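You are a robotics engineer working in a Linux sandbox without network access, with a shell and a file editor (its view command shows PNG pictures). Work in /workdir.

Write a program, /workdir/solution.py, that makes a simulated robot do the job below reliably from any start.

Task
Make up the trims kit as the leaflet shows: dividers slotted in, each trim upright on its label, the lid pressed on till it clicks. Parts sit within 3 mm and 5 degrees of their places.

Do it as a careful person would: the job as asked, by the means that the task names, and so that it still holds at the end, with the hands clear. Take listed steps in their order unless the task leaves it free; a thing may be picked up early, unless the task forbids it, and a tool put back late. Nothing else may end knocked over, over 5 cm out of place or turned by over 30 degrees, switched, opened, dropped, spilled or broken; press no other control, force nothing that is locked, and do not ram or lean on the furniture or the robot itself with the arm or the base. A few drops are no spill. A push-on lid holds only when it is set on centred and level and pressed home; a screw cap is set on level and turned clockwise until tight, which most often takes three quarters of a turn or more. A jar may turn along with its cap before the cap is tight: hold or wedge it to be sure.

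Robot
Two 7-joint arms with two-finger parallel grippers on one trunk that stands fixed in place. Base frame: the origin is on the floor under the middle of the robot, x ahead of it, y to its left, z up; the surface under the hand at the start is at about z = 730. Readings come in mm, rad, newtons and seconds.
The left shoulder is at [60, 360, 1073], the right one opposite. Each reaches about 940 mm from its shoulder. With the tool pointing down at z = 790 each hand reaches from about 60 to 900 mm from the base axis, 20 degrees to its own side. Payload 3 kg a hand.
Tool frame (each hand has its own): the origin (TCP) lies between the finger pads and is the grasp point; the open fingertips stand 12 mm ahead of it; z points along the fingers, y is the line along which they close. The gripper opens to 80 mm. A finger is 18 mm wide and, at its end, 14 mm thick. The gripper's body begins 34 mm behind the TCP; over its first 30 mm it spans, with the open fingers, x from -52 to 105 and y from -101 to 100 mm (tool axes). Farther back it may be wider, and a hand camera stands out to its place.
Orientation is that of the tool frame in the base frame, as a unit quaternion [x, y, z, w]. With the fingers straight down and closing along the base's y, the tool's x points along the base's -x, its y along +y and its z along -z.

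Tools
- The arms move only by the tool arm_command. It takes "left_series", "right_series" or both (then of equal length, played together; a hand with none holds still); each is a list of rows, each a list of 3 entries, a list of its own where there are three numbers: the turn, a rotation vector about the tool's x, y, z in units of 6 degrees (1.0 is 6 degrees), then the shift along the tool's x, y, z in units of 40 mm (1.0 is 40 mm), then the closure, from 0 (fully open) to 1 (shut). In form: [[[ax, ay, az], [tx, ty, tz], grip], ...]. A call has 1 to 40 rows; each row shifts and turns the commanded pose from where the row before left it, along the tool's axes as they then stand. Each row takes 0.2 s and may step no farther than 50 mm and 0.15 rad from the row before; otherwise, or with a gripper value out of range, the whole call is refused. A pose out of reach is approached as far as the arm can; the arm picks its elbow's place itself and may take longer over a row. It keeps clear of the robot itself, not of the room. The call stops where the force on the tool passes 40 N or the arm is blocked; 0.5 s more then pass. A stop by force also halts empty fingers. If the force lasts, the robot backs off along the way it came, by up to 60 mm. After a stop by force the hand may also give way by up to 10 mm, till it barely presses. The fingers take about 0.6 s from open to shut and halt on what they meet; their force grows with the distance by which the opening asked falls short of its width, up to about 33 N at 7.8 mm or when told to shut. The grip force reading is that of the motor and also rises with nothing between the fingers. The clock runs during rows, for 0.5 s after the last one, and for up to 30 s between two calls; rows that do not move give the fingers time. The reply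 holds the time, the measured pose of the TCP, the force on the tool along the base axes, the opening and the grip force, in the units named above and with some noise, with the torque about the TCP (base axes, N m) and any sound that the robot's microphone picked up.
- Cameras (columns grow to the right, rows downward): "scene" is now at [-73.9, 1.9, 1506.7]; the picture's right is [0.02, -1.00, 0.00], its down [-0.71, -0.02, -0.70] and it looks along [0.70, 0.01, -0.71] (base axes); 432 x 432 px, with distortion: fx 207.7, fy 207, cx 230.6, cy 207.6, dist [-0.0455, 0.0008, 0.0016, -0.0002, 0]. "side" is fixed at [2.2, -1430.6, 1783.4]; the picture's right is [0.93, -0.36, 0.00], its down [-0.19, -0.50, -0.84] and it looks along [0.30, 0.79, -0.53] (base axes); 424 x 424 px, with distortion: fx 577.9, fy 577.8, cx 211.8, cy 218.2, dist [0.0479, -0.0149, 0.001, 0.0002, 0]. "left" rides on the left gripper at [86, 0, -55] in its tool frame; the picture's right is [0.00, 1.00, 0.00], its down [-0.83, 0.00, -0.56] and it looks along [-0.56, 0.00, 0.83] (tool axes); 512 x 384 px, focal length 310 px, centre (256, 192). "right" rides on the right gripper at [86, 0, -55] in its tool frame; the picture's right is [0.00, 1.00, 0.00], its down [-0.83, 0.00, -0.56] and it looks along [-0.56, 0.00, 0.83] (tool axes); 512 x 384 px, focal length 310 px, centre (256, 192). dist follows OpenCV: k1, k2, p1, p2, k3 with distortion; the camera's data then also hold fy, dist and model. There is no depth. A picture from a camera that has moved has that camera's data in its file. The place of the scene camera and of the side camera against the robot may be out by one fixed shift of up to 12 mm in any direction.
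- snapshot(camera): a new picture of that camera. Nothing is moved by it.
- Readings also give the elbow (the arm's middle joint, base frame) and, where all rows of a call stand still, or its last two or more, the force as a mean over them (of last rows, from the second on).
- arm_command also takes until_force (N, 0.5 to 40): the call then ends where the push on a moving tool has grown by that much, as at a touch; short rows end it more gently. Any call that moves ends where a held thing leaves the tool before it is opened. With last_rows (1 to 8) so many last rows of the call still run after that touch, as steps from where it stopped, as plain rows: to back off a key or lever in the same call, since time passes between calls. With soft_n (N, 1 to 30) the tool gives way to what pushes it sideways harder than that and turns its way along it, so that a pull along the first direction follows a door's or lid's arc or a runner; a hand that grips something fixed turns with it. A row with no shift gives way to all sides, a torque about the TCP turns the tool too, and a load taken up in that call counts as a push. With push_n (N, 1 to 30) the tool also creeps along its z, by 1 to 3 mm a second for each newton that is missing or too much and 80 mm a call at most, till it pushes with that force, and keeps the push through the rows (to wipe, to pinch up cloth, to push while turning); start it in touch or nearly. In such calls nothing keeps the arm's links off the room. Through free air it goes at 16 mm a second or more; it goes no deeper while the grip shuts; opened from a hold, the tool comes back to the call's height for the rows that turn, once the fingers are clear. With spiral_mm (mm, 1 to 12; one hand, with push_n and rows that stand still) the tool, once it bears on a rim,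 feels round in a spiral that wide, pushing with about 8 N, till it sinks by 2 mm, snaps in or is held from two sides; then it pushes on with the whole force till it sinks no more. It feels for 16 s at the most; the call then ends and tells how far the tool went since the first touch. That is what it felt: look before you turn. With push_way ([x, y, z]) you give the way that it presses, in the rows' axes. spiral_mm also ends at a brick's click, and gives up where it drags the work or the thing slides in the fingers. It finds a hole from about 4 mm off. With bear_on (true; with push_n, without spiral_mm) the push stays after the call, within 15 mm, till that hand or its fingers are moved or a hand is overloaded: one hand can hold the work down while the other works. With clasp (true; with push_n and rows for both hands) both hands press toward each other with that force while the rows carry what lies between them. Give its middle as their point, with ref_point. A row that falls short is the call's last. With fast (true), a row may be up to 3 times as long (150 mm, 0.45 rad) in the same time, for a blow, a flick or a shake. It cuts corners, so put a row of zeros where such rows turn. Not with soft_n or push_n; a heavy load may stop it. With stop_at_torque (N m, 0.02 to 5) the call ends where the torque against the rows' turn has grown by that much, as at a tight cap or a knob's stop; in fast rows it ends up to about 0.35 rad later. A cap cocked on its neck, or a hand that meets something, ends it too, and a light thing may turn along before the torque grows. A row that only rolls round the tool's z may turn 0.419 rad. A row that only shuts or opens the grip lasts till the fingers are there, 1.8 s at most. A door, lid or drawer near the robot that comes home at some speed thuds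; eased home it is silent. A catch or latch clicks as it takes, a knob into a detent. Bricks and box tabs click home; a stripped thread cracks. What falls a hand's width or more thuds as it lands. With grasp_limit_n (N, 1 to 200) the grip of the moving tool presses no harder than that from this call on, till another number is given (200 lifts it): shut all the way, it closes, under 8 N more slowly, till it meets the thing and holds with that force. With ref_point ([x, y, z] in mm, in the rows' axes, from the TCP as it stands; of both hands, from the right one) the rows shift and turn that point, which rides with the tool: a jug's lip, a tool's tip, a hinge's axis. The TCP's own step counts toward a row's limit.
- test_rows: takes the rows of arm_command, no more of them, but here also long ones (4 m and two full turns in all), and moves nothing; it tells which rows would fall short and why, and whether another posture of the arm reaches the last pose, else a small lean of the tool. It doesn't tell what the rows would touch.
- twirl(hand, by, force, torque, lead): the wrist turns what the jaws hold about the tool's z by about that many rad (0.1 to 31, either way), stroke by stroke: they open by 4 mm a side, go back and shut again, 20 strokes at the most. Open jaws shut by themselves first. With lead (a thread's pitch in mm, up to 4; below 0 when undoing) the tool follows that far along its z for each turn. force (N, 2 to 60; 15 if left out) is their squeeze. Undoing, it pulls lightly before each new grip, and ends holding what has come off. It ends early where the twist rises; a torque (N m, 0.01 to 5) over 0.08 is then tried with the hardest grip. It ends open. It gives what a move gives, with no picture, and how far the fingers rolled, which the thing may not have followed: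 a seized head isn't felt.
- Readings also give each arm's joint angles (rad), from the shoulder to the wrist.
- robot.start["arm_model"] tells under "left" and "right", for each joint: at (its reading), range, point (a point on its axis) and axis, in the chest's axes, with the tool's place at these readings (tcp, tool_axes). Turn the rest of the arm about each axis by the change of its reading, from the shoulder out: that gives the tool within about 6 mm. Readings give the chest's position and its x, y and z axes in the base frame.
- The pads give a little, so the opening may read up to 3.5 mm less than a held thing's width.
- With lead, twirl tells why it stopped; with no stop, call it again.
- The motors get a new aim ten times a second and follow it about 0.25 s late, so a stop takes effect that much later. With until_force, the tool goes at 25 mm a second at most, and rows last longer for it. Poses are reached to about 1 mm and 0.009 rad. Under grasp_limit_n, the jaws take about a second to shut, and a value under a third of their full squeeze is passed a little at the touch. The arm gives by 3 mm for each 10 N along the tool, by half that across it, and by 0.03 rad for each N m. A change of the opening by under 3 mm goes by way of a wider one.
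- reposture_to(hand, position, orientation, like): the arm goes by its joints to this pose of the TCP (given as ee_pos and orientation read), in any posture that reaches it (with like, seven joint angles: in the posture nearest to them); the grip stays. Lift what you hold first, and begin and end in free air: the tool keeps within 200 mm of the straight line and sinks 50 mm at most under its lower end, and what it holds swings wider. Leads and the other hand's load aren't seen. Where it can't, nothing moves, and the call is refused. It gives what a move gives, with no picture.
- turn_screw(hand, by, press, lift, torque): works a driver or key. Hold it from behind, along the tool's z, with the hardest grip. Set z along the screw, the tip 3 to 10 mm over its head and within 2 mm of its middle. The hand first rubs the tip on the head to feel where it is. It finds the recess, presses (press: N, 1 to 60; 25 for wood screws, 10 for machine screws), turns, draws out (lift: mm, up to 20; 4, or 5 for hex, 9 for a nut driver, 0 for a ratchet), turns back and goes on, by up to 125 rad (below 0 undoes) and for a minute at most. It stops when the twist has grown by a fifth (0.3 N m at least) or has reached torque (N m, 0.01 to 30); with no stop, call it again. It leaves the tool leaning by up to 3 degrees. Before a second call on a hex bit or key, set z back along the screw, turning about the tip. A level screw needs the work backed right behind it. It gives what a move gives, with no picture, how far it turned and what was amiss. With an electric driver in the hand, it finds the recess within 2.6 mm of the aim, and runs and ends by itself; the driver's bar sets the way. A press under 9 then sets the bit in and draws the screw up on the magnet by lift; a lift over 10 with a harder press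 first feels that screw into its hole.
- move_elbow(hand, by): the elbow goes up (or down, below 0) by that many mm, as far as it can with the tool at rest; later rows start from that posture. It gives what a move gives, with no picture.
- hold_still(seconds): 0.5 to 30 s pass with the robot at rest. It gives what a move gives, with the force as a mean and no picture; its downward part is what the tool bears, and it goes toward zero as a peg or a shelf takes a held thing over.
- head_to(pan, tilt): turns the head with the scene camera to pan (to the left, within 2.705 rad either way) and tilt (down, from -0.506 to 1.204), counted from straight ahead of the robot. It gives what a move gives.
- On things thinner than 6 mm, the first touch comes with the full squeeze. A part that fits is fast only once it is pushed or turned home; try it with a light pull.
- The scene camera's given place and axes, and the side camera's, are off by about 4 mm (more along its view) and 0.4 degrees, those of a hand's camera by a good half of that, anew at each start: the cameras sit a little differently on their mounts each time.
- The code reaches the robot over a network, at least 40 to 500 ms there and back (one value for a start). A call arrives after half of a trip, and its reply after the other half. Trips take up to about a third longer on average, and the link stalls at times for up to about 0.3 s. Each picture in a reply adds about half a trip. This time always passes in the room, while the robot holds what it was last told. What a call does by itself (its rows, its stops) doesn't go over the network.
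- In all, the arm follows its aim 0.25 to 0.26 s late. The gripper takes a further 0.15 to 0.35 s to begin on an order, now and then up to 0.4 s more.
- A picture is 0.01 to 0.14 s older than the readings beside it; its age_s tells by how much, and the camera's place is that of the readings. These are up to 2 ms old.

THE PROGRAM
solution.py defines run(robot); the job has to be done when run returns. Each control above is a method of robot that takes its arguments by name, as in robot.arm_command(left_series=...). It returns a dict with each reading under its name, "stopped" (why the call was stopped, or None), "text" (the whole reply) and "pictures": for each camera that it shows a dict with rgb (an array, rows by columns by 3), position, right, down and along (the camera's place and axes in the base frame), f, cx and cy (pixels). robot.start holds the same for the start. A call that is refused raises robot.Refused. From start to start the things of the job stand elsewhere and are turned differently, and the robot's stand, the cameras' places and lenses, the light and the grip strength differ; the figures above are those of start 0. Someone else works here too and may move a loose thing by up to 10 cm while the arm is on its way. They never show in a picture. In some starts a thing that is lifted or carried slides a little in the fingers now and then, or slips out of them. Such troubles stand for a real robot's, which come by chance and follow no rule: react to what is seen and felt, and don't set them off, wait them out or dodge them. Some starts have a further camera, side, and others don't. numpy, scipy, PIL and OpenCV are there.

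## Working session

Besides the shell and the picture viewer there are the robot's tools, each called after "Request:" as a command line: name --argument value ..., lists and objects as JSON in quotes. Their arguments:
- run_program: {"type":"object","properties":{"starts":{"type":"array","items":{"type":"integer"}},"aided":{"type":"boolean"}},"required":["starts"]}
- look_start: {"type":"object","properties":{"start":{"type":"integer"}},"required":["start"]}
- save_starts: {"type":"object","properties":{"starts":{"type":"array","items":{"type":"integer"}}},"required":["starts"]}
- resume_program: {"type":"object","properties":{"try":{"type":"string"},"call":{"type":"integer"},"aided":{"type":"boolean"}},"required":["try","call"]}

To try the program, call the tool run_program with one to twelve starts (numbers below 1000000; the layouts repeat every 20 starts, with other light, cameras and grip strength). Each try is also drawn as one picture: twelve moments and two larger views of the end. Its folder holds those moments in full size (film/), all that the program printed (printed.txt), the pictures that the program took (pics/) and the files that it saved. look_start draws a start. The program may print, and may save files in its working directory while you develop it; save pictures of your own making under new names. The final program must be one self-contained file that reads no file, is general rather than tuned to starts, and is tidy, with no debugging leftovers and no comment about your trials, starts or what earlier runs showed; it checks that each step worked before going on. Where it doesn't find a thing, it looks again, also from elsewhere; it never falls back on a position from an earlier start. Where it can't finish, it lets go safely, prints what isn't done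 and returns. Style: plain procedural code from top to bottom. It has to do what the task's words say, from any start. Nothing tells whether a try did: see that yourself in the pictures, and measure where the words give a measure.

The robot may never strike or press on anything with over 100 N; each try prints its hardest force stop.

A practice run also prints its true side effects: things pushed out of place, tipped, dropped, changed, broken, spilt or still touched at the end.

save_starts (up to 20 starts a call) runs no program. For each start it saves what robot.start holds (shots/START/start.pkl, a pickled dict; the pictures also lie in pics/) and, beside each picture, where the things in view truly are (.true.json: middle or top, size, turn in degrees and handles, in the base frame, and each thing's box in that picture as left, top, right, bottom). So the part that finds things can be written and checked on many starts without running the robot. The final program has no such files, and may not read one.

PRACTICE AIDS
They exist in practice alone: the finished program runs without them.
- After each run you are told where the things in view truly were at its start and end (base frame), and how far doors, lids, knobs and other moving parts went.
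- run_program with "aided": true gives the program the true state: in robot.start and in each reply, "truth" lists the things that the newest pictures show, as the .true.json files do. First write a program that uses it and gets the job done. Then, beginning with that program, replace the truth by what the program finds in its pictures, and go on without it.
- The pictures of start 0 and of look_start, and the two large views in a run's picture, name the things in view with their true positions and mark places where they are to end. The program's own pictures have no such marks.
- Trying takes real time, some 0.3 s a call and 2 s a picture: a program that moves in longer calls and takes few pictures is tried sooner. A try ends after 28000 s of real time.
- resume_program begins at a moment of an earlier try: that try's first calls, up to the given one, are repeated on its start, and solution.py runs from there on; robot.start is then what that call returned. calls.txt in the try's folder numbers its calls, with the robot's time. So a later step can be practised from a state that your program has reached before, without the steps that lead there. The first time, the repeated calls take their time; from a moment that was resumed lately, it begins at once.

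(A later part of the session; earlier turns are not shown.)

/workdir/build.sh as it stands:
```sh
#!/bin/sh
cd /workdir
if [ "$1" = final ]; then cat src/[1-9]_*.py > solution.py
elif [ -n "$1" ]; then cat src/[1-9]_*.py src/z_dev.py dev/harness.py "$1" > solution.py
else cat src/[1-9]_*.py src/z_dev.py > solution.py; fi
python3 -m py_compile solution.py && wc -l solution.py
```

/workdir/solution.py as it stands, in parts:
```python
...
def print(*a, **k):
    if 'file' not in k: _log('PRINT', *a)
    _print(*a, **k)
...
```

```bash
cd /workdir && cat src/1_motion.py src/2_vision.py
```

```text
"""Make up the trims kit: slot the dividers in, stand each trim on its label and press the lid on."""
from contextlib import suppress
from itertools import product
from types import SimpleNamespace

import cv2
import numpy as np
from scipy.optimize import least_squares
from scipy.spatial.transform import Rotation

cv2.setNumThreads(1)

# Lengths are in mm. A pose is a place and a 3 x 3 rotation, in the base frame unless said otherwise.
X, Y, Z = np.eye(3)
CHANCE = np.random.default_rng(0)
TABLE = 730.0
HANDS = ("left", "right")
SIDE = {"left": 1, "right": -1}
TIP = 12.5
DOWN = np.diag([-1.0, 1.0, -1.0])
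PARKED = {hand: np.array([420.0, 520.0 * SIDE[hand], 970.0]) for hand in HANDS}
PARKED_JOINTS = [-0.42, -0.3, 0.0, 2.6, 0.0, 0.85, -0.42]
CAMERA_PLACE = np.array([86.0, 0.0, -55.0])
CAMERA_AXES = np.array([[0, 1, 0], [-0.8262, 0, -0.5634], [-0.5634, 0, 0.8262]])


class Mishap(Exception):
    """A step went wrong; it may be tried again."""


# ---------------------------------------------------------------- moving the arms

def rotation(vector):
    return Rotation.from_rotvec(vector).as_matrix()


def rotvec(R):
    return Rotation.from_matrix(R).as_rotvec()


def turned(axis, degrees):
    return rotation(np.multiply.outer(np.radians(degrees), axis))


def degrees_between(R, other):
    return np.degrees(np.arccos(np.clip(((R * other).sum(axis=(-2, -1)) - 1) / 2, -1, 1)))


def attitude(yaw, lean=(0.0, 0.0)):
    """The tool pointing down, turned about the vertical and then leant about a level axis; in radians."""
    return rotation([lean[0], lean[1], 0]) @ rotation(yaw * Z) @ DOWN


def yaw_and_lean(R):
    up = -R[..., 2]
    lean = np.cross(Z, up) / np.sinc(np.arccos(up[..., 2:].clip(-1, 1)) / np.pi)
    flat = rotation(-lean) @ R @ DOWN
    return np.arctan2(flat[..., 1, 0], flat[..., 0, 0]), lean[..., :2]


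def shoulder(hand):
    return np.array([60.0, 360.0 * SIDE[hand], 1073.0])


def easy_yaw(hand, p):
    """The yaw that leaves the wrist in the middle of its travel."""
    out = p - shoulder(hand)
    return np.arctan2(out[..., 1], out[..., 0]) - SIDE[hand] * np.pi / 4


def twist(hand, p, R):
    return (yaw_and_lean(R)[0] - easy_yaw(hand, p) + np.pi) % (2 * np.pi) - np.pi


def within_reach(hand, p, R, spare=0.0):
    back = shoulder(hand) - p + 207 * R[..., 2]
    along = (back * R[..., 2]).sum(axis=-1)
    stretch = np.hypot(np.sqrt((back ** 2).sum(axis=-1) - along ** 2) - 88, along)
    return (stretch < 706 - spare) & (stretch > 240) & (np.abs(twist(hand, p, R)) < np.radians(146))


def tool(job, hand):
    return np.array(job.reply[hand + "_ee_pos"], float), Rotation.from_quat(job.reply[hand + "_orientation"]).as_matrix()


def gap_of(job, hand):
    return job.reply[hand + "_finger_gap"]


def line(hand, start, goal, step=35.0, turn=0.135):
    """Poses along a straight line, easing in and out, that turn the wrist the way that it has room to go."""
    (yaw0, lean0), (yaw1, lean1) = ((easy_yaw(hand, p) + twist(hand, p, R), yaw_and_lean(R)[1]) for p, R in (start, goal))
    shift = goal[0] - start[0]
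    count = int(max(np.linalg.norm(shift) / step, np.hypot(yaw1 - yaw0, 1.1 * np.linalg.norm(lean1 - lean0)) / turn)) + 1
    shares = np.r_[0.4, np.ones(count), 0.5, 0.15] if count > 2 else np.ones(count)
    return [(start[0] + s * shift, attitude(yaw0 + s * (yaw1 - yaw0), lean0 + s * (lean1 - lean0)))
            for s in np.cumsum(shares) / shares.sum()]


def rows_for(job, hand, poses):
    return [[(np.degrees(rotvec(R0.T @ R1)) / 6).tolist(), (R0.T @ (p1 - p0) / 40).tolist(), job.grip[hand]]
            for (p0, R0), (p1, R1) in zip([tool(job, hand)] + poses, poses)]


def play(job, paths, **options):
    """Run each hand along its poses. False if the options' feeling for a touch ended the move."""
    series = {hand: rows_for(job, hand, poses) for hand, poses in paths.items()}
    count = max(len(rows) for rows in series.values())
    for hand, rows in series.items():
        rows += [[[0, 0, 0], [0, 0, 0], job.grip[hand]]] * (count - len(rows))
    for first in range(0, count, 40):
        job.reply = job.robot.arm_command(**{hand + "_series": rows[first:first + 40] for hand, rows in series.items()}, **options)
        job.clicked |= any(word in job.reply["text"].partition("heard")[2] for word in ("snap", "click"))
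        check_load(job)
        if job.reply["stopped"] and options:
            return False
        if job.reply["stopped"]:
            raise Mishap(job.reply["stopped"])
    return True


def check_load(job):
    """Notice when the fingers have lost what they held; it is then looked for a little way back along the carry."""
    load = job.load
    if load and gap_of(job, load.hand) < 0.5 * load.width:
        job.load = None
        (here, R), thing = tool(job, load.hand), load.thing
        back = (load.plan.p - here)[:2]
        thing.p = np.r_[here[:2] + back * 80 / max(80, np.linalg.norm(back)), TABLE + thing.half[2]]
        thing.R, thing.rests, thing.lost = R @ load.R, thing.rests_after_fall, True
        with suppress(Mishap):
            set_gap(job, load.hand, load.width)
        raise Mishap(f"the {thing.name} slipped out of the fingers")


def glide(job, hand, p, R, step=25.0, **options):
    return play(job, {hand: line(hand, tool(job, hand), (p, R), step)}, **options)


def shift(job, hand, by, step=20.0, **options):
    p, R = tool(job, hand)
    return glide(job, hand, p + by, R, step, **options)


def steer(job, hand, p, R, **options):
    """Go to a near pose and take out what the arm is then still off by."""
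    for _ in range(4):
        here = tool(job, hand)
        if np.linalg.norm(p - here[0]) < 0.45 and degrees_between(R, here[1]) < 0.25:
            break
        if not glide(job, hand, p, R, 5.0 if options else 15.0, **options):
            return False
    return True


def set_gap(job, hand, gap):
    grip = float(np.clip(1 - gap / 80, 0, 1))
    if grip != job.grip[hand]:
        job.grip[hand] = grip
        play(job, {hand: [tool(job, hand)]})


def arm_can(job, hand, poses):
    """Ask the robot whether the hand can go through these poses from where it is."""
    take_turn(job, hand)
    path = [step for a, b in zip([tool(job, hand)] + poses, poses) for step in line(hand, a, b, 400.0, 1.2)]
    return "fall short" not in job.robot.test_rows(**{hand + "_series": rows_for(job, hand, path)})["text"]


# ---------------------------------------------------------------- matching models to pictures

# Tones in log units: brightness against the picture, how far that may stray, red over green, blue over yellow.
TONES = {
    "wood": (0.0, 0.8, 0.14, -0.31), "board": (0.1, 0.8, 0.17, -0.43), "cream": (0.5, 0.5, 0.05, -0.2),
    "white": (0.5, 0.55, 0.015, -0.05), "grey": (0.1, 0.7, 0.005, -0.01), "case": (-0.1, 0.8, -0.05, 0.1),
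    "black": (-0.75, 0.5, 0.005, -0.01), "green": (-0.2, 0.7, -0.75, -0.15), "blue": (-0.2, 0.7, -0.17, 0.78),
    "red": (-0.2, 0.7, 1.1, -0.42), "pink": (0.2, 0.7, 0.58, -0.05), "purple": (-0.1, 0.7, 0.33, 0.46),
    "orange": (0.0, 0.7, 0.64, -0.86), "yellow": (0.1, 0.8, 0.18, -1.14),
}
# An upright face is darker than a level one and takes colour from the table.
SIDE_SHADE = np.float32([-0.58, 0.045, -0.1])


def edge(start, end, faces=(Z, Z), pitch=6.0):
    """Marks along a straight edge: place, direction and the normals of the two faces that meet there."""
    start, end = np.array(start, float), np.array(end, float)
    length = np.linalg.norm(end - start)
    count = max(2, round(length / pitch))
    return [(start + (i + 0.5) / count * (end - start), (end - start) / length, *faces) for i in range(count)]


def outline(x0, x1, y0, y1, z, top=Z, pitch=6.0):
    """The four edges of a level rectangle, seen from the side of `top` or from outside."""
    return (edge((x0, y0, z), (x1, y0, z), (top, -Y), pitch) + edge((x0, y1, z), (x1, y1, z), (top, Y), pitch)
            + edge((x0, y0, z), (x0, y1, z), (top, -X), pitch) + edge((x1, y0, z), (x1, y1, z), (top, X), pitch))


def spokes(count, start=0.0, end=360.0):
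    angles = np.radians(start + (np.arange(count) + 0.5) / count * (end - start))
    return np.c_[np.cos(angles), np.sin(angles), 0 * angles]


def ring(radius, z, top, count=24, side=True):
    return [(radius * d + z * Z, np.cross(Z, d), top, d if side else top) for d in spokes(count)]


def cylinder(radius, half_height):
    return np.concatenate([radius * spokes(20) + end * half_height * Z for end in (1, -1)])


def model(edges, spots, turned=False, shiny=False, most=(200, 48)):
    """Edge marks, and spots of (place, normal, tone); a turned part always shows the camera its +x side.

    A shiny part has a tone of its own only where it faces up; elsewhere it mirrors the table.
    The model comes with a sketch of itself that has fewer marks, for quick rough matching, and that with a rougher one."""
    place, way, face_a, face_b = (np.array(column, np.float32) for column in zip(*edges))
    tones = np.array([TONES[spot[2]] for spot in spots], np.float32)
    spot_place, spot_face = (np.array([spot[i] for spot in spots], np.float32) for i in (0, 1))
    points, faces = np.r_[place, spot_place, place + way], (np.r_[face_a, spot_face], np.r_[face_b, spot_face])
    # How soon a mark counts as its face turns to the camera; a round end seen edge on is just a line.
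    keenness = [np.r_[20 - 17 * turned * np.abs(face[:, 2]), np.full(len(spots), 2.5)].astype(np.float32) for face in (face_a, face_b)]
    planes = [keen[:, None] * np.c_[face, -(face * points[:len(face)]).sum(axis=1)] for keen, face in zip(keenness, faces)]
    sketch = most and model(thinned(edges, most[0]), thinned(spots, most[0] // 3), turned, shiny, most[1:])
    return SimpleNamespace(count=len(place), points=points, tones=tones, turned=turned, shiny=shiny, faces=faces, planes=planes,
                           sketch=sketch)


def thinned(marks, count):
    return [marks[i] for i in np.argsort(np.arange(len(marks)) * 0.618034 % 1)[:count]]


def tones_of(rgb):
    r, g, b = cv2.split(np.log(cv2.GaussianBlur(rgb.astype(np.float32), (0, 0), 0.8) + 6))
    return np.dstack([(r + g + b) / 3, r - g, b - (r + g) / 2])


def edge_field(rgb):
    """At each pixel, how clearly an edge runs there, as a vector at twice the angle of the edge's normal."""
    smooth = cv2.GaussianBlur(rgb.astype(np.float32), (0, 0), 0.7)
    smooth /= cv2.GaussianBlur(smooth.mean(axis=2), (0, 0), 7)[..., None] + 25
    gx, gy = (cv2.Scharr(smooth, cv2.CV_32F, *order) / 32 for order in ((1, 0), (0, 1)))
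    mix = np.array([[0.58, 0.58, 0.58], [1.4, -1.4, 0.0], [-0.8, -0.8, 1.6]], np.float32)
    gx, gy = cv2.transform(gx, mix), cv2.transform(gy, mix)
    energy = cv2.GaussianBlur((gx * gx + gy * gy).sum(axis=2), (0, 0), 2.2) + 0.022 ** 2
    return np.dstack([(gx * gx - gy * gy).sum(axis=2), (2 * gx * gy).sum(axis=2)]) / (2 * energy[..., None])


def pixels(view, points):
    local = (points - view.eye) @ view.axes.T
    return view.centre + view.focal * local[..., :2] / np.maximum(local[..., 2:], 1.0)


def develop(view, wood):
    """Add the picture's tones, with the wood's as the yardstick, and its edges."""
    tones = tones_of(view.rgb)
    tones -= np.float32([np.percentile(tones[..., 0], 60), *(wood - TONES["wood"][2:])])
    view.tones, view.field = np.dstack([tones, np.ones_like(tones[..., 0])]), edge_field(view.rgb)
    return view


def hide(view, blockers):
    """A copy of the view, ready for matching, in which convex things, given by their corners, count as unseen."""
    clear = view.tones[..., 3].copy()
    for corners in blockers:
        cv2.fillConvexPoly(clear, cv2.convexHull(pixels(view, corners).clip(-9999, 9999).astype(np.int32)), 0)
    field = view.field * clear[..., None]
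    layers = [np.dstack([cv2.GaussianBlur(field, (0, 0), blur) * np.hypot(1, blur), clear]) for blur in (0.4, 1.3, 2.8, 5.5)]
    maps = dict(tones=np.dstack([view.tones[..., :3], clear]), edges=[(4096 * layer).astype(np.int16) for layer in layers])
    return SimpleNamespace(**{**vars(view), **maps})


def likeness(seen, tones):
    """From 0 to 1; a tone may vary more in how full it is than in its hue."""
    light, stray, a, b = np.moveaxis(np.asarray(tones, np.float32), -1, 0)
    full = np.hypot(a, b)
    paler = ((seen[..., 1] * a + seen[..., 2] * b) / full - full) / (0.09 + 0.25 * full)
    hue = (seen[..., 2] * a - seen[..., 1] * b) / (full * (0.06 + 0.12 * full))
    dimness = 1 + 1.5 * np.maximum(0, -light - 0.3)
    return 1 / (1 + 0.5 * (((seen[..., 0] - light) / stray) ** 2 + (paler ** 2 + hue ** 2) / dimness ** 2)) ** 2


def agreement(seen, du, dv):
    """How well samples of the edge field agree with edges that run that way in the picture."""
    return (seen[..., 0] * (dv * dv - du * du) - seen[..., 1] * (2 * du * dv)) / (4096 * (du * du + dv * dv) + 1e-6)


def match(views, shape, places, turns, blur):
    """For each of many poses: how well the model's edges and its tones agree with the views, and how much is seen."""
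    sums = np.zeros((4, len(places)))
    n, marks = shape.count, len(shape.faces[0])
    for view in views:
        frames = turns
        eye = np.einsum("kij,ki->kj", frames, view.eye - places)
        if shape.turned:
            frames = frames @ rotation(np.outer(np.arctan2(eye[:, 1], eye[:, 0]), Z))
            eye = np.c_[np.hypot(eye[:, 0], eye[:, 1]), 0 * eye[:, 2], eye[:, 2]]
        eye = (np.c_[eye, np.ones(len(eye))] / np.linalg.norm(eye, axis=1)[:, None]).astype(np.float32)
        facing = np.maximum(*(eye @ plane.T for plane in shape.planes)).clip(0, 1)
        local = ((view.axes @ frames).astype(np.float32).reshape(-1, 3) @ shape.points.T).reshape(len(places), 3, -1)
        local += ((places - view.eye) @ view.axes.T).astype(np.float32)[..., None]
        scale = np.float32(view.focal) / np.maximum(local[:, 2], 1)
        u, v = (local[:, i] * scale + np.float32(view.centre[i]) for i in (0, 1))
        seen = cv2.remap(view.edges[blur], u[:, :n].copy(), v[:, :n].copy(), cv2.INTER_LINEAR)
        sums[0] += (agreement(seen, u[:, marks:] - u[:, :n], v[:, marks:] - v[:, :n]) * facing[:, :n]).sum(axis=1)
        sums[1] += (seen[..., 2] * facing[:, :n]).sum(axis=1) / 4096
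        seen = cv2.remap(view.tones, u[:, n:marks].copy(), v[:, n:marks].copy(), cv2.INTER_LINEAR)
        upright = 1 - (frames[:, 2] @ shape.faces[0][n:].T).clip(0, 1).astype(np.float32)
        weight = seen[..., 3] * facing[:, n:] * (1 - 2 * shape.shiny * upright).clip(0)
        sums[2] += (likeness(seen[..., :3] - upright[..., None] * SIDE_SHADE, shape.tones) * weight).sum(axis=1)
        sums[3] += weight.sum(axis=1)
    return sums[0] / (sums[1] + 0.06 * n), sums[2] / (sums[3] + 0.1 * (marks - n)), sums[1] / n


def merit(edges, tones):
    return edges + 0.6 * tones


def polish(views, shape, pose, spread, frame=np.eye(3), blurs=(2, 2, 2, 1, 1, 1, 1, 0, 0, 0, 0, 0, 0, 0), crowd=160):
    """The best pose near `pose`, by an evolving random search; `spread` is in mm and degrees along and about `frame`."""
    free = np.flatnonzero(spread)
    basis = np.diag(np.r_[spread[:3], np.radians(spread[3:])])[free] @ np.kron(np.eye(2), frame.T)
    mean, shape_of_search = np.zeros(len(free)), np.eye(len(free))
    rank = np.log(crowd // 8 + 0.5) - np.log(np.arange(1, crowd // 8 + 1))
    rank /= rank.sum()
    in_sight = match(views, shape, pose[0][None], pose[1][None], 0)[2][0]
    for blur in blurs:
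        steps = CHANCE.multivariate_normal(0 * mean, shape_of_search, crowd)
        moves = (mean + steps) @ basis
        edges, tones, share = match(views, shape.sketch if blur else shape, pose[0] + moves[:, :3], rotation(moves[:, 3:]) @ pose[1], blur)
        worth = merit(edges, tones) * np.minimum(1, share / (0.9 * in_sight + 1e-6)) - 0.002 * ((mean + steps) ** 2).sum(axis=1)
        best = steps[np.argsort(-worth)[:len(rank)]]
        mean = mean + rank @ best
        shape_of_search = 0.25 * shape_of_search + 0.75 * (best.T * rank) @ best
    move = mean @ basis
    p, R = pose[0] + move[:3], rotation(move[3:]) @ pose[1]
    edges, tones, share = (float(value[0]) for value in match(views, shape, p[None], R[None], blurs[-1]))
    return SimpleNamespace(p=p, R=R, edges=edges, tones=tones, share=share, merit=merit(edges, tones), quality=edges * tones)
```

```bash
cd /workdir && cat src/3_models.py
```

```text
# ---------------------------------------------------------------- the things of the job

BOARD = TABLE + 8
CASE_FLOOR, DIVIDER_TOP, RIM = TABLE + 6, TABLE + 46, TABLE + 52
CELL_X, CELL_Y = (-91.7, -30.5, 30.5, 91.7), 33.8
SLOTS = (-61.0, 0.0, 61.0)
# The places in the dividers' rack, from the middle of its board; the long one comes first.
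RACK = ((-125, 0), (-92, 60), (-62, -60), (-32, 60))
# In the leaflet's order: the trim, its make, its colour, and the column and row of its label.
KIT = [("needle tube", "tube", "green", 3, 1), ("blue spool", "spool", "blue", 2, 1),
       ("red spool", "spool", "red", 1, 1), ("white spool", "spool", "white", 0, 1),
       ("press stud tin", "tin", "grey", 3, -1), ("orange button pot", "pot", "orange", 2, -1),
       ("size label roll", "roll", "yellow", 1, -1), ("elastic roll", "roll", "black", 0, -1)]
SPARES = [("pink spool", "spool", "pink"), ("purple button pot", "pot", "purple")]
# Radius, height, height of the cap, radii of the foot, the body and the top face, and circles drawn on that face.
MAKES = {"spool": (14, 38, 2.1, 14, 13.3, 14.1, (3.2,)), "tube": (12, 39, 9.4, 10.3, 11.2, 11.8, ()),
         "pot": (17, 36, 6.2, 14.7, 16.2, 17, (11,)), "roll": (17, 30, 0, 17, 17, 17, (5.8, 8)),
         "tin": (17, 28, 8.5, 16.1, 16.7, 15.9, ())}


def new_thing(name, half, shape, rests, **more):
    """`rests` lists how it can lie: the tilt about its y axis in degrees and the height of its middle."""
    facts = dict(p=None, R=None, supports=(TABLE, BOARD), rests_after_fall=rests, yaw_range=180.0, seeds=6000, two_ended=False,
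                 groove=None, lost=False, home=False, views=[], stops=[])
    return SimpleNamespace(name=name, half=np.array(half, float), shape=shape, rests=rests, **{**facts, **more})


def trim_thing(name, make, colour, cell):
    radius, height, cap, foot, body, face, circles = MAKES[make]
    top = height / 2
    two_ended = make in ("spool", "roll")
    side_tone = {"tube": "white", "pot": "grey"}.get(make, colour)
    edges, spots = [], []
    for d in spokes(2, -160, 160):
        edges += edge(body * d - (top - 2) * Z, body * d + (top - cap - 1) * Z, (X, X), 3)
    for end in (1, -1):
        full = end > 0 or two_ended
        edges += ring(face if full else foot, end * top, end * Z, 28)
        edges += [mark for circle in circles if full for mark in ring(circle, end * top, end * Z, 10, False)]
        tone = "white" if make == "spool" else colour if full else "grey"
        spots += [((max(circles, default=0) + face) / 2 * d + end * top * Z, end * Z, tone)
                  for d in spokes(10 if full and make != "spool" else 2)]
        if make == "spool":
            marks = 4 if colour == "white" else 16
            edges += [(radius * d + end * (top - cap) * Z, np.cross(Z, d), end * Z, end * Z) for d in spokes(marks, -65, 65)]
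            edges += [(12.8 * d + end * (top - cap) * Z, np.cross(Z, d), -end * Z, -end * Z) for d in spokes(marks, -60, 60)]
    if make == "tin":
        edges += ring(radius, top - 1, Z, 28)
    if not two_ended:
        edges += [(radius * d + (top - cap) * Z, np.cross(Z, d), d, d) for d in spokes(10, -80, 80)]
        spots += [(radius * d + (top - cap / 2) * Z, d, colour) for d in spokes(6, -60, 60)]
    spots += [(body * d + z * Z, d, side_tone) for d in spokes(3, -50, 50)
              for z in np.linspace(7 - top, top - cap - 7, 4 if two_ended else 2)]
    rests = [(0, top), (90, radius)]
    groove = make == "tin" and model([(body * d + z * Z, np.cross(Z, d), d, d) for d in spokes(16, -65, 65) for z in (5, 7)], spots, True)
    shape, in_cell = (model(*([mark for mark in marks if mark[0][2] > lowest] for marks in (edges, spots)), True, make == "tin")
                      for lowest in (-np.inf, top - 12))
    return new_thing(name, (radius, radius, top), shape, rests, rests_after_fall=rests + [(180, top)] * (make in ("tube", "pot")),
                     seeds=2500, two_ended=two_ended, groove=groove, colour=colour, cell=cell, in_cell=in_cell, width=2 * radius,
                     opaque=[cylinder(radius + 2, top + 2)])


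def case_shape(slots):
    """The case as it looks with dividers in these slots."""
    edges = outline(-125, 125, -69, 69, 26) + outline(-122.1, 122.1, -66.1, 66.1, 26)
    edges += outline(-125, 125, -69, 69, -26, -Z, 12)
    spots = [(mark[0], Z, "case") for mark in outline(-123.5, 123.5, -67.5, 67.5, 26, pitch=25)]
    for _, _, colour, column, row in KIT:
        x, y = (column - 1.5) * 61.05, row * 33.85
        edges += outline(x - 24.9, x + 24.9, y - 25.65, y + 25.65, -19.6, pitch=16 if slots else 8)
        spots += [((x + a, y + b, -19.6), Z, colour) for a in (-15, 15) for b in (-17, 0)]
    for x, yaw in slots:
        along, across = (118 * X, Y) if yaw == 0 else (62 * Y, X)
        ends = [np.array([x, 0, 20]) + side * along for side in (1, -1)]
        edges += [mark for side in (1.6, -1.6) for mark in edge(ends[0] + side * across, ends[1] + side * across, pitch=9)]
        spots += [(mark[0], Z, "cream") for mark in edge(*ends, pitch=20)]
    return model(edges, spots)


def divider_sides(half_length, notches, notched_edge):
    """A divider as it looks from any side, for when it has been dropped."""
    edges, spots = [], []
    for face in (Y, -Y):
        for side in (1, -1):
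            corner = 1.5 * face + side * np.array([half_length, 0, 20])
            edges += edge(corner - side * 4 * X, corner - side * (2 * half_length - 4) * X, (face, side * Z), half_length / 9)
            edges += edge(corner - side * 4 * Z, corner - side * 36 * Z, (face, side * X), 3.5)
            edges += [mark for x in notches for mark in
                      edge(*(1.5 * face + (x + 1.8 * side, 0, z * notched_edge) for z in (2, 16)), (face, face), 3)]
        spots += [(1.5 * face + (x, 0, z), face, "cream") for x in np.linspace(6 - half_length, half_length - 6, 10) for z in (-14, 0, 14)]
    return model(edges, spots)


def divider_thing(name, half_length, notches, slot):
    """`notches` are those in its top edge; a divider with none has one from below."""
    sides = divider_sides(half_length, notches or (0,), 1 if notches else -1)
    edges = [mark for y in (1.45, -1.45) for mark in edge((4 - half_length, y, 20), (half_length - 4, y, 20))]
    for side in (1, -1):
        edges += edge((4 - half_length, side * 1.5, -19.6), (half_length - 4, side * 1.5, -19.6), (side * Y, side * Y), 12)
        for x, z, face, pitch in ((half_length - 3.2, 20, Z, 0.3), (half_length, 17, side * X, 0.5), (half_length, -17, side * X, 0.5)):
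            edges += edge((side * x, -1.1, z), (side * x, 1.1, z), (face, face), pitch)
        edges += [mark for y in (1, -1) for mark in
                  edge((side * half_length, y * 1.5, -14), (side * half_length, y * 1.5, 16), (y * Y, y * Y), 4)]
        edges += [mark for x in notches for mark in edge((x + side * 4.1, -1.1, 20), (x + side * 4.1, 1.1, 20), pitch=0.4)]
        # Marks set crosswise count against a fit whose top edges run on past its end.
        edges += [(np.array([side * (half_length + x), y, 20]), Y, Z, Z) for x in range(5, 35, 5) for y in (1.45, -1.45)]
    spots = [(mark[0], Z, "cream") for mark in edge((3 - half_length, 0, 20), (half_length - 3, 0, 20), pitch=8)]
    return new_thing(name, (half_length, 1.5, 20), model(edges, spots), [(0, 20)], supports=(BOARD,), seeds=12000,
                     slot=slot, sides=sides, width=3, opaque=[block(-half_length - 2, min(half_length, 60), -3, 3, -21, 21)])


def lid_thing():
    edges = outline(-127.5, 127.5, -71.5, 71.5, -7.2, pitch=8) + outline(-127.5, 127.5, -71.5, 71.5, -14, -Z, 8)
    edges += [(p, way, -out, -out) for p, way, _, out in outline(-125.5, 125.5, -69.5, 69.5, -14, pitch=8)]
    edges += outline(-29.4, 29.4, -7.55, 7.55, 13, pitch=2.5) + outline(-30, 30, -8, 8, -1, -Z, 3)
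    edges += [mark for x in (1, -1) for y in (1, -1) for mark in edge((x * 29.5, y * 7.6, 0), (x * 29.5, y * 7.6, 12), (x * X, y * Y), 4)]
    spots = [((x, y, 14), Z, "case") for x in np.linspace(-26, 26, 7) for y in (-4, 4)]
    return new_thing("lid", (127.5, 71.5, 14), model(edges, spots), [(0, 14)], supports=(TABLE, BOARD, RIM), width=16,
                     opaque=[block(-32, 32, -9, 9, -3, 15)])


def board_thing():
    spots = [((x, y, 4), Z, "board") for x in (-130, -45, 45, 130) for y in (-120, -40, 40, 120)]
    shape = model(outline(-145, 145, -135, 135, 4, pitch=8), spots)
    return new_thing("board", (145, 135, 4), shape, [(0, 4)], supports=(TABLE,), yaw_range=6.0, seeds=10000)


def leaflet_thing():
    corners = [(-40, -210, 150), (-40, -210, -150), (-40, 210, -150), (-40, 210, 150)]
    edges = [mark for a, b in zip(corners, corners[1:]) for mark in edge(a, b, (-X, -X), 8)]
    spots = [((-40, y, z), -X, "white") for y in np.linspace(-200, 200, 12) for z in (-142, -120, -60, 0)]
    return new_thing("leaflet", (40, 210, 150), model(edges, spots), [(28, 114)], supports=(TABLE,), yaw_range=6.0)


def distance_to(thing, points):
    """How far the points lie outside the thing, in mm; below zero inside it."""
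    local = np.abs((points - thing.p) @ thing.R)
    if thing.shape.turned:
        beyond = np.stack([np.hypot(local[..., 0], local[..., 1]), local[..., 2]], axis=-1) - thing.half[1:]
    else:
        beyond = local - thing.half
    return np.linalg.norm(beyond.clip(0), axis=-1) + beyond.max(axis=-1).clip(None, 0)


def hull_of(trim):
    return trim.p + trim.opaque[0] @ trim.R.T


def showing(views, thing, p):
    """The views whose frame the thing at p reaches into."""
    return [view for view in views if (np.abs(pixels(view, p) - view.centre)
            < view.centre + view.focal * thing.half.max() / np.linalg.norm(p - view.eye)).all()]


def tilt_of(R):
    return np.degrees(np.arccos(np.clip(R[2, 2], -1, 1)))


def nearest_eye(views, p):
    return min((view.eye for view in views), key=lambda eye: np.linalg.norm(p - eye))


def rest_on(views, thing, fit, tilt, height):
    """The fit again, with the thing held to that tilt and its middle to that height."""
    heading = fit.R[:, 2] if tilt else fit.R[:, 0]
    R = rotation(Z * np.arctan2(heading[1], heading[0])) @ rotation(Y * np.radians(tilt))
    ray = fit.p - nearest_eye(views, fit.p)
    turn = 0 if thing.shape.turned and tilt != 90 else 40 / thing.half.max()
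    return polish(views, thing.shape, (fit.p + ray * (height - fit.p[2]) / ray[2], R), (1, 1, 0, 0, 0, turn),
                  blurs=(1, 1, 1, 0, 0, 0, 0, 0), crowd=80)


def propped(views, lid, fit, count=4000):
    """For each of some heights, the likeliest pose of the lid with its handle on the same sight line and a side or end propped up."""
    supports = CHANCE.choice(lid.supports, count)
    slopes = CHANCE.choice([(34, 0), (0, 22), (4, 0)], count) * CHANCE.uniform(-1, 1, (count, 1)) * (supports < RIM)[:, None]
    angles = np.c_[slopes, np.full(count, np.degrees(np.arctan2(fit.R[1, 0], fit.R[0, 0])))]
    turns = Rotation.from_euler("xyz", CHANCE.normal(angles, (1, 1, 2)), degrees=True).as_matrix()
    eye = nearest_eye(views, fit.p)
    ray = fit.p + 10 * fit.R[:, 2] - eye
    heights = supports + np.abs(turns[:, 2]) @ lid.half + 10 * turns[:, 2, 2]
    places = eye + np.outer((heights - eye[2]) / ray[2], ray) - 10 * turns[..., 2] + CHANCE.normal(0, 2.5, (count, 3))
    worth = merit(*match(views, lid.shape.sketch, places, turns, 3)[:2])
    bands = np.digitize(places[:, 2], TABLE + np.array([28, 40, 58]))
    return [(places[i], turns[i]) for i in (np.argmax(worth + 9 * (bands == band)) for band in range(4))]


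def toppled(views, trim, fit, count=4000):
    """The likeliest poses of the trim near the same sight line: on end, and lying with its top to each of four sides."""
    rests = [(*rest, heading) for rest in trim.rests for heading in range(0, 360, 90 if rest[0] == 90 else 360)]
    picks = CHANCE.integers(len(rests), size=count)
    tilts, heights, headings = np.array(rests)[picks].T
    turns = Rotation.from_euler("yz", np.c_[tilts, headings + 90 * CHANCE.random(count)], degrees=True).as_matrix()
    ray = fit.p - nearest_eye(views, fit.p)
    rises = CHANCE.choice(trim.supports, count) + heights - fit.p[2]
    places = fit.p + np.outer(rises / ray[2], ray) + CHANCE.normal(0, (4, 4, 0), (count, 3))
    worth = merit(*match(views, trim.shape.sketch, places, turns, 2)[:2])
    return [(places[i], turns[i]) for i in (np.argmax(worth + 9 * (picks == pick)) for pick in range(len(rests)))]


def slide_about(views, thing, pose, spread):
    """A fit on the level, and a second one if the thing looks likelier farther along its length, where its edges repeat."""
    fit = polish(views, thing.shape, pose, spread, crowd=120)
    places = fit.p + np.outer(np.arange(-25, 26), fit.R[:, 0])
    best = places[merit(*match(views, thing.shape, places, np.tile(fit.R, (len(places), 1, 1)), 1)[:2]).argmax()]
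    if np.linalg.norm(best - fit.p) < 3:
        return [fit]
    return [fit, polish(views, thing.shape, (best, fit.R), np.array(spread) / 3, blurs=(1, 1, 1, 0, 0, 0, 0, 0), crowd=80)]


def refit(views, thing, pose, loose=3.0):
    """Fits of the thing near the given pose; those in which it has only slid, or rests flat, count for more."""
    turn = min(8.0, 35 * loose / thing.half.max())
    slid = [] if thing.shape.turned else slide_about(views, thing, pose, (loose, loose, 0, 0, 0, turn))
    if len(thing.supports) == 1:
        return slid
    tip = turn if thing.shape.turned else 1.5
    spread, blurs = (loose, loose, loose, tip, tip, 0 if thing.shape.turned else turn), (2,) * 4 + (1,) * 5 + (0,) * 9
    fits = [polish(views, thing.shape, pose, spread, pose[1], blurs)]
    if not thing.shape.turned or fits[0].edges < 0.7:
        seeds = (toppled if thing.shape.turned else propped)(views, thing, fits[0])
        fits += [polish(views, thing.shape, seed, spread, seed[1], blurs) for seed in seeds]
    for fit in fits:
        if tilt_of(fit.R) > (90 if thing.two_ended else 135 if thing.groove else 180):
            fit.R = fit.R @ rotation(np.pi * X)
        askew = min(abs(tilt_of(fit.R) - tilt) for tilt, _ in thing.rests)
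        fit.quality *= 0.75 if thing.shape.turned and askew < 11 else 0.88
    best = max(fits, key=lambda fit: fit.merit)
    return slid + fits + [rest_on(views, thing, best, tilt, support + height) for tilt, height in thing.rests for support in thing.supports
                          if abs(tilt_of(best.R) - tilt) < 35 and abs(support + height - best.p[2]) < 14]


def in_work_area(p):
    return (np.abs(p[..., :2] - (690, 0)) < (410, 720)).all(axis=-1)


def sighted(view, columns, rows):
    """Where the sight lines through these pixels come down among the things on the table."""
    rays = np.c_[(np.c_[columns, rows] - view.centre) / view.focal, np.ones(len(rows))] @ view.axes
    return view.eye + rays * (TABLE + 22 - view.eye[2]) / np.minimum(rays[:, 2:], -1e-3)


def guesses(view, thing, others):
    """Poses that put some spot of the thing onto a pixel of its tone."""
    shape, tones = thing.shape, view.tones[1::2, 1::2].reshape(-1, 4)
    rows, columns = np.mgrid[1:view.tones.shape[0]:2, 1:view.tones.shape[1]:2].reshape(2, -1)
    spots = CHANCE.integers(len(shape.tones), size=len(tones))
    lit = tones[:, :3] - shape.turned * CHANCE.random((len(tones), 1), np.float32) * SIDE_SHADE
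    fitting = likeness(lit, shape.tones[spots]) * tones[:, 3] > np.maximum(0.35, likeness(tones, TONES["wood"]))
    ground = sighted(view, columns[fitting], rows[fitting])
    rays, wanted = ground - view.eye, in_work_area(ground)
    for other in others:
        wanted[wanted] = distance_to(other, ground[wanted]) > (14 if other.half[2] > 22 else 2)
    if wanted.sum() < 4:
        return np.zeros((0, 3)), np.zeros((0, 3, 3))
    pick = CHANCE.choice(np.flatnonzero(wanted), min(thing.seeds, thing.seeds * wanted.sum() // 150))
    rests = thing.rests + ([thing.rests[0], (22, thing.rests[0][1])] if shape.turned else [])
    tilts, heights = np.array(rests, float)[CHANCE.integers(len(rests), size=len(pick))].T
    yaws = CHANCE.uniform(-thing.yaw_range, thing.yaw_range, len(pick))
    turns = Rotation.from_euler("yz", np.c_[tilts, yaws], degrees=True).as_matrix()
    arms = turns @ shape.points[shape.count + spots[fitting][pick], :, None]
    levels = CHANCE.choice(thing.supports, len(pick)) + heights + arms[:, 2, 0]
    return view.eye + rays[pick] * ((levels - view.eye[2]) / rays[pick, 2])[:, None] - arms[..., 0], turns


def apart(thing, pose, other_pose):
    """Whether two poses of a thing are too far from each other to be the same find."""
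    return (np.abs((other_pose[0] - pose[0]) @ pose[1]) > 0.7 * thing.half + 6).any()


def wood_share(views, p, radius):
    """How much of a circle round p looks like bare wood, in the view that shows most of it so."""
    circle = np.r_[p[:2], TABLE + 4] + radius * spokes(24)
    shares = [0.0]
    for view in views:
        u, v = pixels(view, circle).astype(np.float32).T[:, None]
        seen = cv2.remap(view.tones, u.copy(), v.copy(), cv2.INTER_LINEAR)[0]
        shares.append(((likeness(seen, TONES["wood"]) > 0.3) * seen[:, 3]).sum() / max(seen[:, 3].sum(), 12))
    return max(shares)


def outline_share(views, trim, fit):
    """Along how much of the trim's outline, where that is in sight, the views show an edge."""
    rims, backed, in_sight = fit.p + cylinder(*(trim.half[1:] - 0.4)) @ fit.R.T, 0.0, 1.0
    for view in views:
        corners = cv2.convexHull(pixels(view, rims).astype(np.float32))[:, 0].T
        ways = np.roll(corners, -1, axis=1) - corners
        u, v = corners[..., None] + ways[..., None] * np.linspace(0.1, 0.9, 5, dtype=np.float32)
        seen = cv2.remap(view.edges[1], u.copy(), v.copy(), cv2.INTER_LINEAR)
        lengths = seen[..., 2] / 4096 * np.hypot(*ways)[:, None]
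        backed += lengths[agreement(seen, *ways[..., None]) > 0.15].sum()
        in_sight += lengths.sum()
    return backed / in_sight


def plausible(views, thing, p, others):
    """Whether the thing can be at p: at a height where it may rest, and not within another thing."""
    heights = [height for _, height in thing.rests]
    return (in_work_area(p) and TABLE + min(heights) - 5 < p[2] < max(thing.supports) + max(heights) + 14
            and all(distance_to(other, p) > 6 for other in others)
            and (not thing.shape.turned or wood_share(views, p, 45) > 0.25))


def search(views, thing, others, leads=10):
    """Where the thing may be in these views, away from the other things."""
    if thing.shape.turned:
        views = [hide(view, [hull_of(other) for other in others if other.shape.turned and (other.p - view.eye) @ view.axes[2] > 30])
                 for view in views]
    found = []
    for view in views:
        places, turns = guesses(view, thing, others)
        for shape, keep in ((thing.shape.sketch.sketch, 300), (thing.shape, 100)) if len(places) else ():
            edges, tones, share = match([view], shape, places, turns, 2 + (thing.half[1] > 60))
            worth = (edges + 0.1) * tones * np.minimum(1, share / 0.25)
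            best = np.argsort(-worth)[:keep]
            worth, places, turns = worth[best], places[best], turns[best]
        found += zip(worth, places, turns) if len(places) else []
    starts = []
    for _, p, R in sorted(found, key=lambda lead: -lead[0]):
        if (len(starts) < leads and sum(not apart(thing, start, (p, R)) for start in starts) < 4
                and plausible(views, thing, p, others)):
            starts.append((p, R))
    turn = min(15.0, 200 / thing.half.max())
    spread = (4, 4, 3, turn, turn, 0) if thing.shape.turned else (6, 6, 0, 0, 0, turn)
    rough = [polish(showing(views, thing, p), thing.shape, (p, R), spread, R if thing.shape.turned else np.eye(3),
                    blurs=(3, 3, 2, 2, 2, 1, 1, 1), crowd=64) for p, R in starts]
    chosen = []
    for lead in sorted(rough, key=lambda one: -one.quality):
        if len(chosen) < max(2, leads // 5) and all(apart(thing, pose, (lead.p, lead.R)) for pose in chosen):
            chosen.append((lead.p, lead.R))
    fits = [fit for pose in chosen for fit in refit(showing(views, thing, pose[0]) or views, thing, pose, 2.0)]
    return [fit for fit in fits if plausible(views, thing, fit.p, others)]


def tumbles(view, divider, reach, count=30000):
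    """Poses of a dropped divider, within reach of its last place, that lay a long side along some edge in the view."""
    field = view.edges[2] / 4096
    creamy = cv2.dilate(likeness(view.tones[..., :3] - 0.3 * SIDE_SHADE, TONES["cream"]), np.ones((5, 5))) > 0.2
    rows, columns = np.nonzero(creamy & (np.hypot(field[..., 0], field[..., 1]) > 0.4))
    normal = np.arctan2(field[rows, columns, 1], field[rows, columns, 0]) / 2
    here, onward = (sighted(view, columns - step * np.sin(normal), rows + step * np.cos(normal)) for step in (0, 3))
    wanted = np.flatnonzero(in_work_area(here) & (np.linalg.norm(here - divider.p, axis=1) < reach + divider.half[0]))
    pick = CHANCE.choice(wanted, count if len(wanted) else 0)

    def any_of(*spans):
        return CHANCE.choice(spans, (len(pick), 1)) * CHANCE.uniform(-1, 1, (len(pick), 1))

    rays, ways = here[pick] - view.eye, onward[pick] - here[pick]
    ways = ways / np.linalg.norm(ways, axis=1)[:, None] + any_of(0.05, 0.6, 0.6) * rays / rays[:, 2:]
    slopes, yaws = np.arctan2(ways[:, 2], np.hypot(ways[:, 0], ways[:, 1])), np.arctan2(ways[:, 1], ways[:, 0])
    turns = Rotation.from_euler("xyz", np.c_[any_of(0.3, 2.2, 2.2, 2.2), -slopes, yaws]).as_matrix()
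    arms = any_of(divider.half[0]) * turns[..., 0] + 20 * turns[..., 2]
    levels = CHANCE.choice([TABLE, BOARD, BOARD, DIVIDER_TOP - 4], len(pick)) + np.abs(turns[:, 2]) @ divider.half + arms[:, 2]
    places = view.eye + rays * ((levels - view.eye[2]) / rays[:, 2])[:, None] - arms
    near = np.linalg.norm(places - divider.p, axis=1) < reach
    return places[near], turns[near]


def search_dropped(views, divider, others, reach, brood=8):
    """The best fit of a divider that may lie anyhow: many guesses improve side by side, and the worse ones fall away."""
    bare = [hide(view, [one.p + block(*np.outer(one.half + 3, (-1, 1)).ravel()) @ one.R.T for one in others]) for view in views]

    def worth(shape, places, turns):
        edges, tones, share = match(bare, shape, places, turns, 2)
        return edges * np.sqrt(tones) * np.minimum(1, share / 0.9)

    crowd = [guess for guess in (tumbles(view, divider, reach) for view in bare) if len(guess[0])]
    if not crowd:
        return None
    best = np.argsort(-np.concatenate([worth(divider.sides.sketch.sketch, *guess) for guess in crowd]))[:2000]
    places, turns = (np.concatenate(column)[best] for column in zip(*crowd))
    for stage in range(16):
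        spread = np.r_[12, 5, 5, 0.25, 6 / divider.half[0], 6 / divider.half[0]] * 0.93 ** stage
        steps = CHANCE.normal(0, spread, (len(places), brood, 6)) * CHANCE.integers(2, size=(len(places), brood, 6))
        steps[:, 0] = 0
        places = (places[:, None] + steps[..., :3] @ turns.transpose(0, 2, 1)).reshape(-1, 3)
        turns = turns.repeat(brood, axis=0) @ rotation(steps[..., 3:].reshape(-1, 3))
        worths = worth(divider.sides if stage > 7 else divider.sides.sketch.sketch, places, turns).reshape(-1, brood)
        best = (brood * np.arange(len(worths)) + worths.argmax(axis=1))[np.argsort(-worths.max(axis=1))[:int(0.82 * len(worths)) + 1]]
        places, turns = places[best], turns[best]
    leads = [i for i in range(len(places)) if (np.linalg.norm(places[:i] - places[i], axis=1) > 12).all()][:4]
    return max((polish(views, divider.sides, (places[i], turns[i] @ turned(X, flip)), (3, 2, 2, 6, 2, 2), turns[i])
                for i in leads for flip in (0, 180)), key=lambda fit: fit.edges * np.sqrt(fit.tones))
```

```bash
cd /workdir && ./build.sh final && ls runs/042_start127 | grep -v "^v[0-9]" && python3 - <<'E'
import ast,re
src=open('solution.py').read()
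t=ast.parse(src)
names=[n.name for n in t.body if isinstance(n,(ast.FunctionDef,ast.ClassDef))]
for n in t.body:
    if isinstance(n,ast.Assign):
        for x in ast.walk(n.targets[0]):
            if isinstance(x,ast.Name): names.append(x.id)
print('unused', [n for n in names if len(re.findall(r'\b'+n+r'\b',src))<2])
for f in ast.walk(t):
    if isinstance(f,ast.FunctionDef):
        loads={x.id for x in ast.walk(f) if isinstance(x,ast.Name) and isinstance(x.ctx,ast.Load)}
        stores={x.id for x in ast.walk(f) if isinstance(x,ast.Name) and isinstance(x.ctx,ast.Store)}|{a.arg for a in f.args.args}
        u=stores-loads-{'_'}
        if u: print(f.name,u)
print(max(len(l) for l in src.split('\n')))
print([ (f.name, f.end_lineno-f.lineno) for f in t.body if isinstance(f,ast.FunctionDef) and f.end_lineno-f.lineno>26])
E
grep -n -i "open(\|pickle\|truth\|start [0-9]\|layout\|trial\|debug" solution.py; cat runs/042_start127/printed.txt; head -5 runs/042_start127/calls.txt
```

```text
1843 solution.py
calls.txt
film
film.png
log.txt
pics
printed.txt
solution.py
unused []
lid_grasps {'job'}
147
[('trim_thing', 32), ('search', 28), ('drag_clear', 27), ('enter_case', 27)]
The kit is made up and the lid has clicked on.
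1 3.1 s arm_command
2 3.3 s snapshot
3 3.5 s snapshot
4 6.5 s arm_command
5 6.8 s snapshot
```

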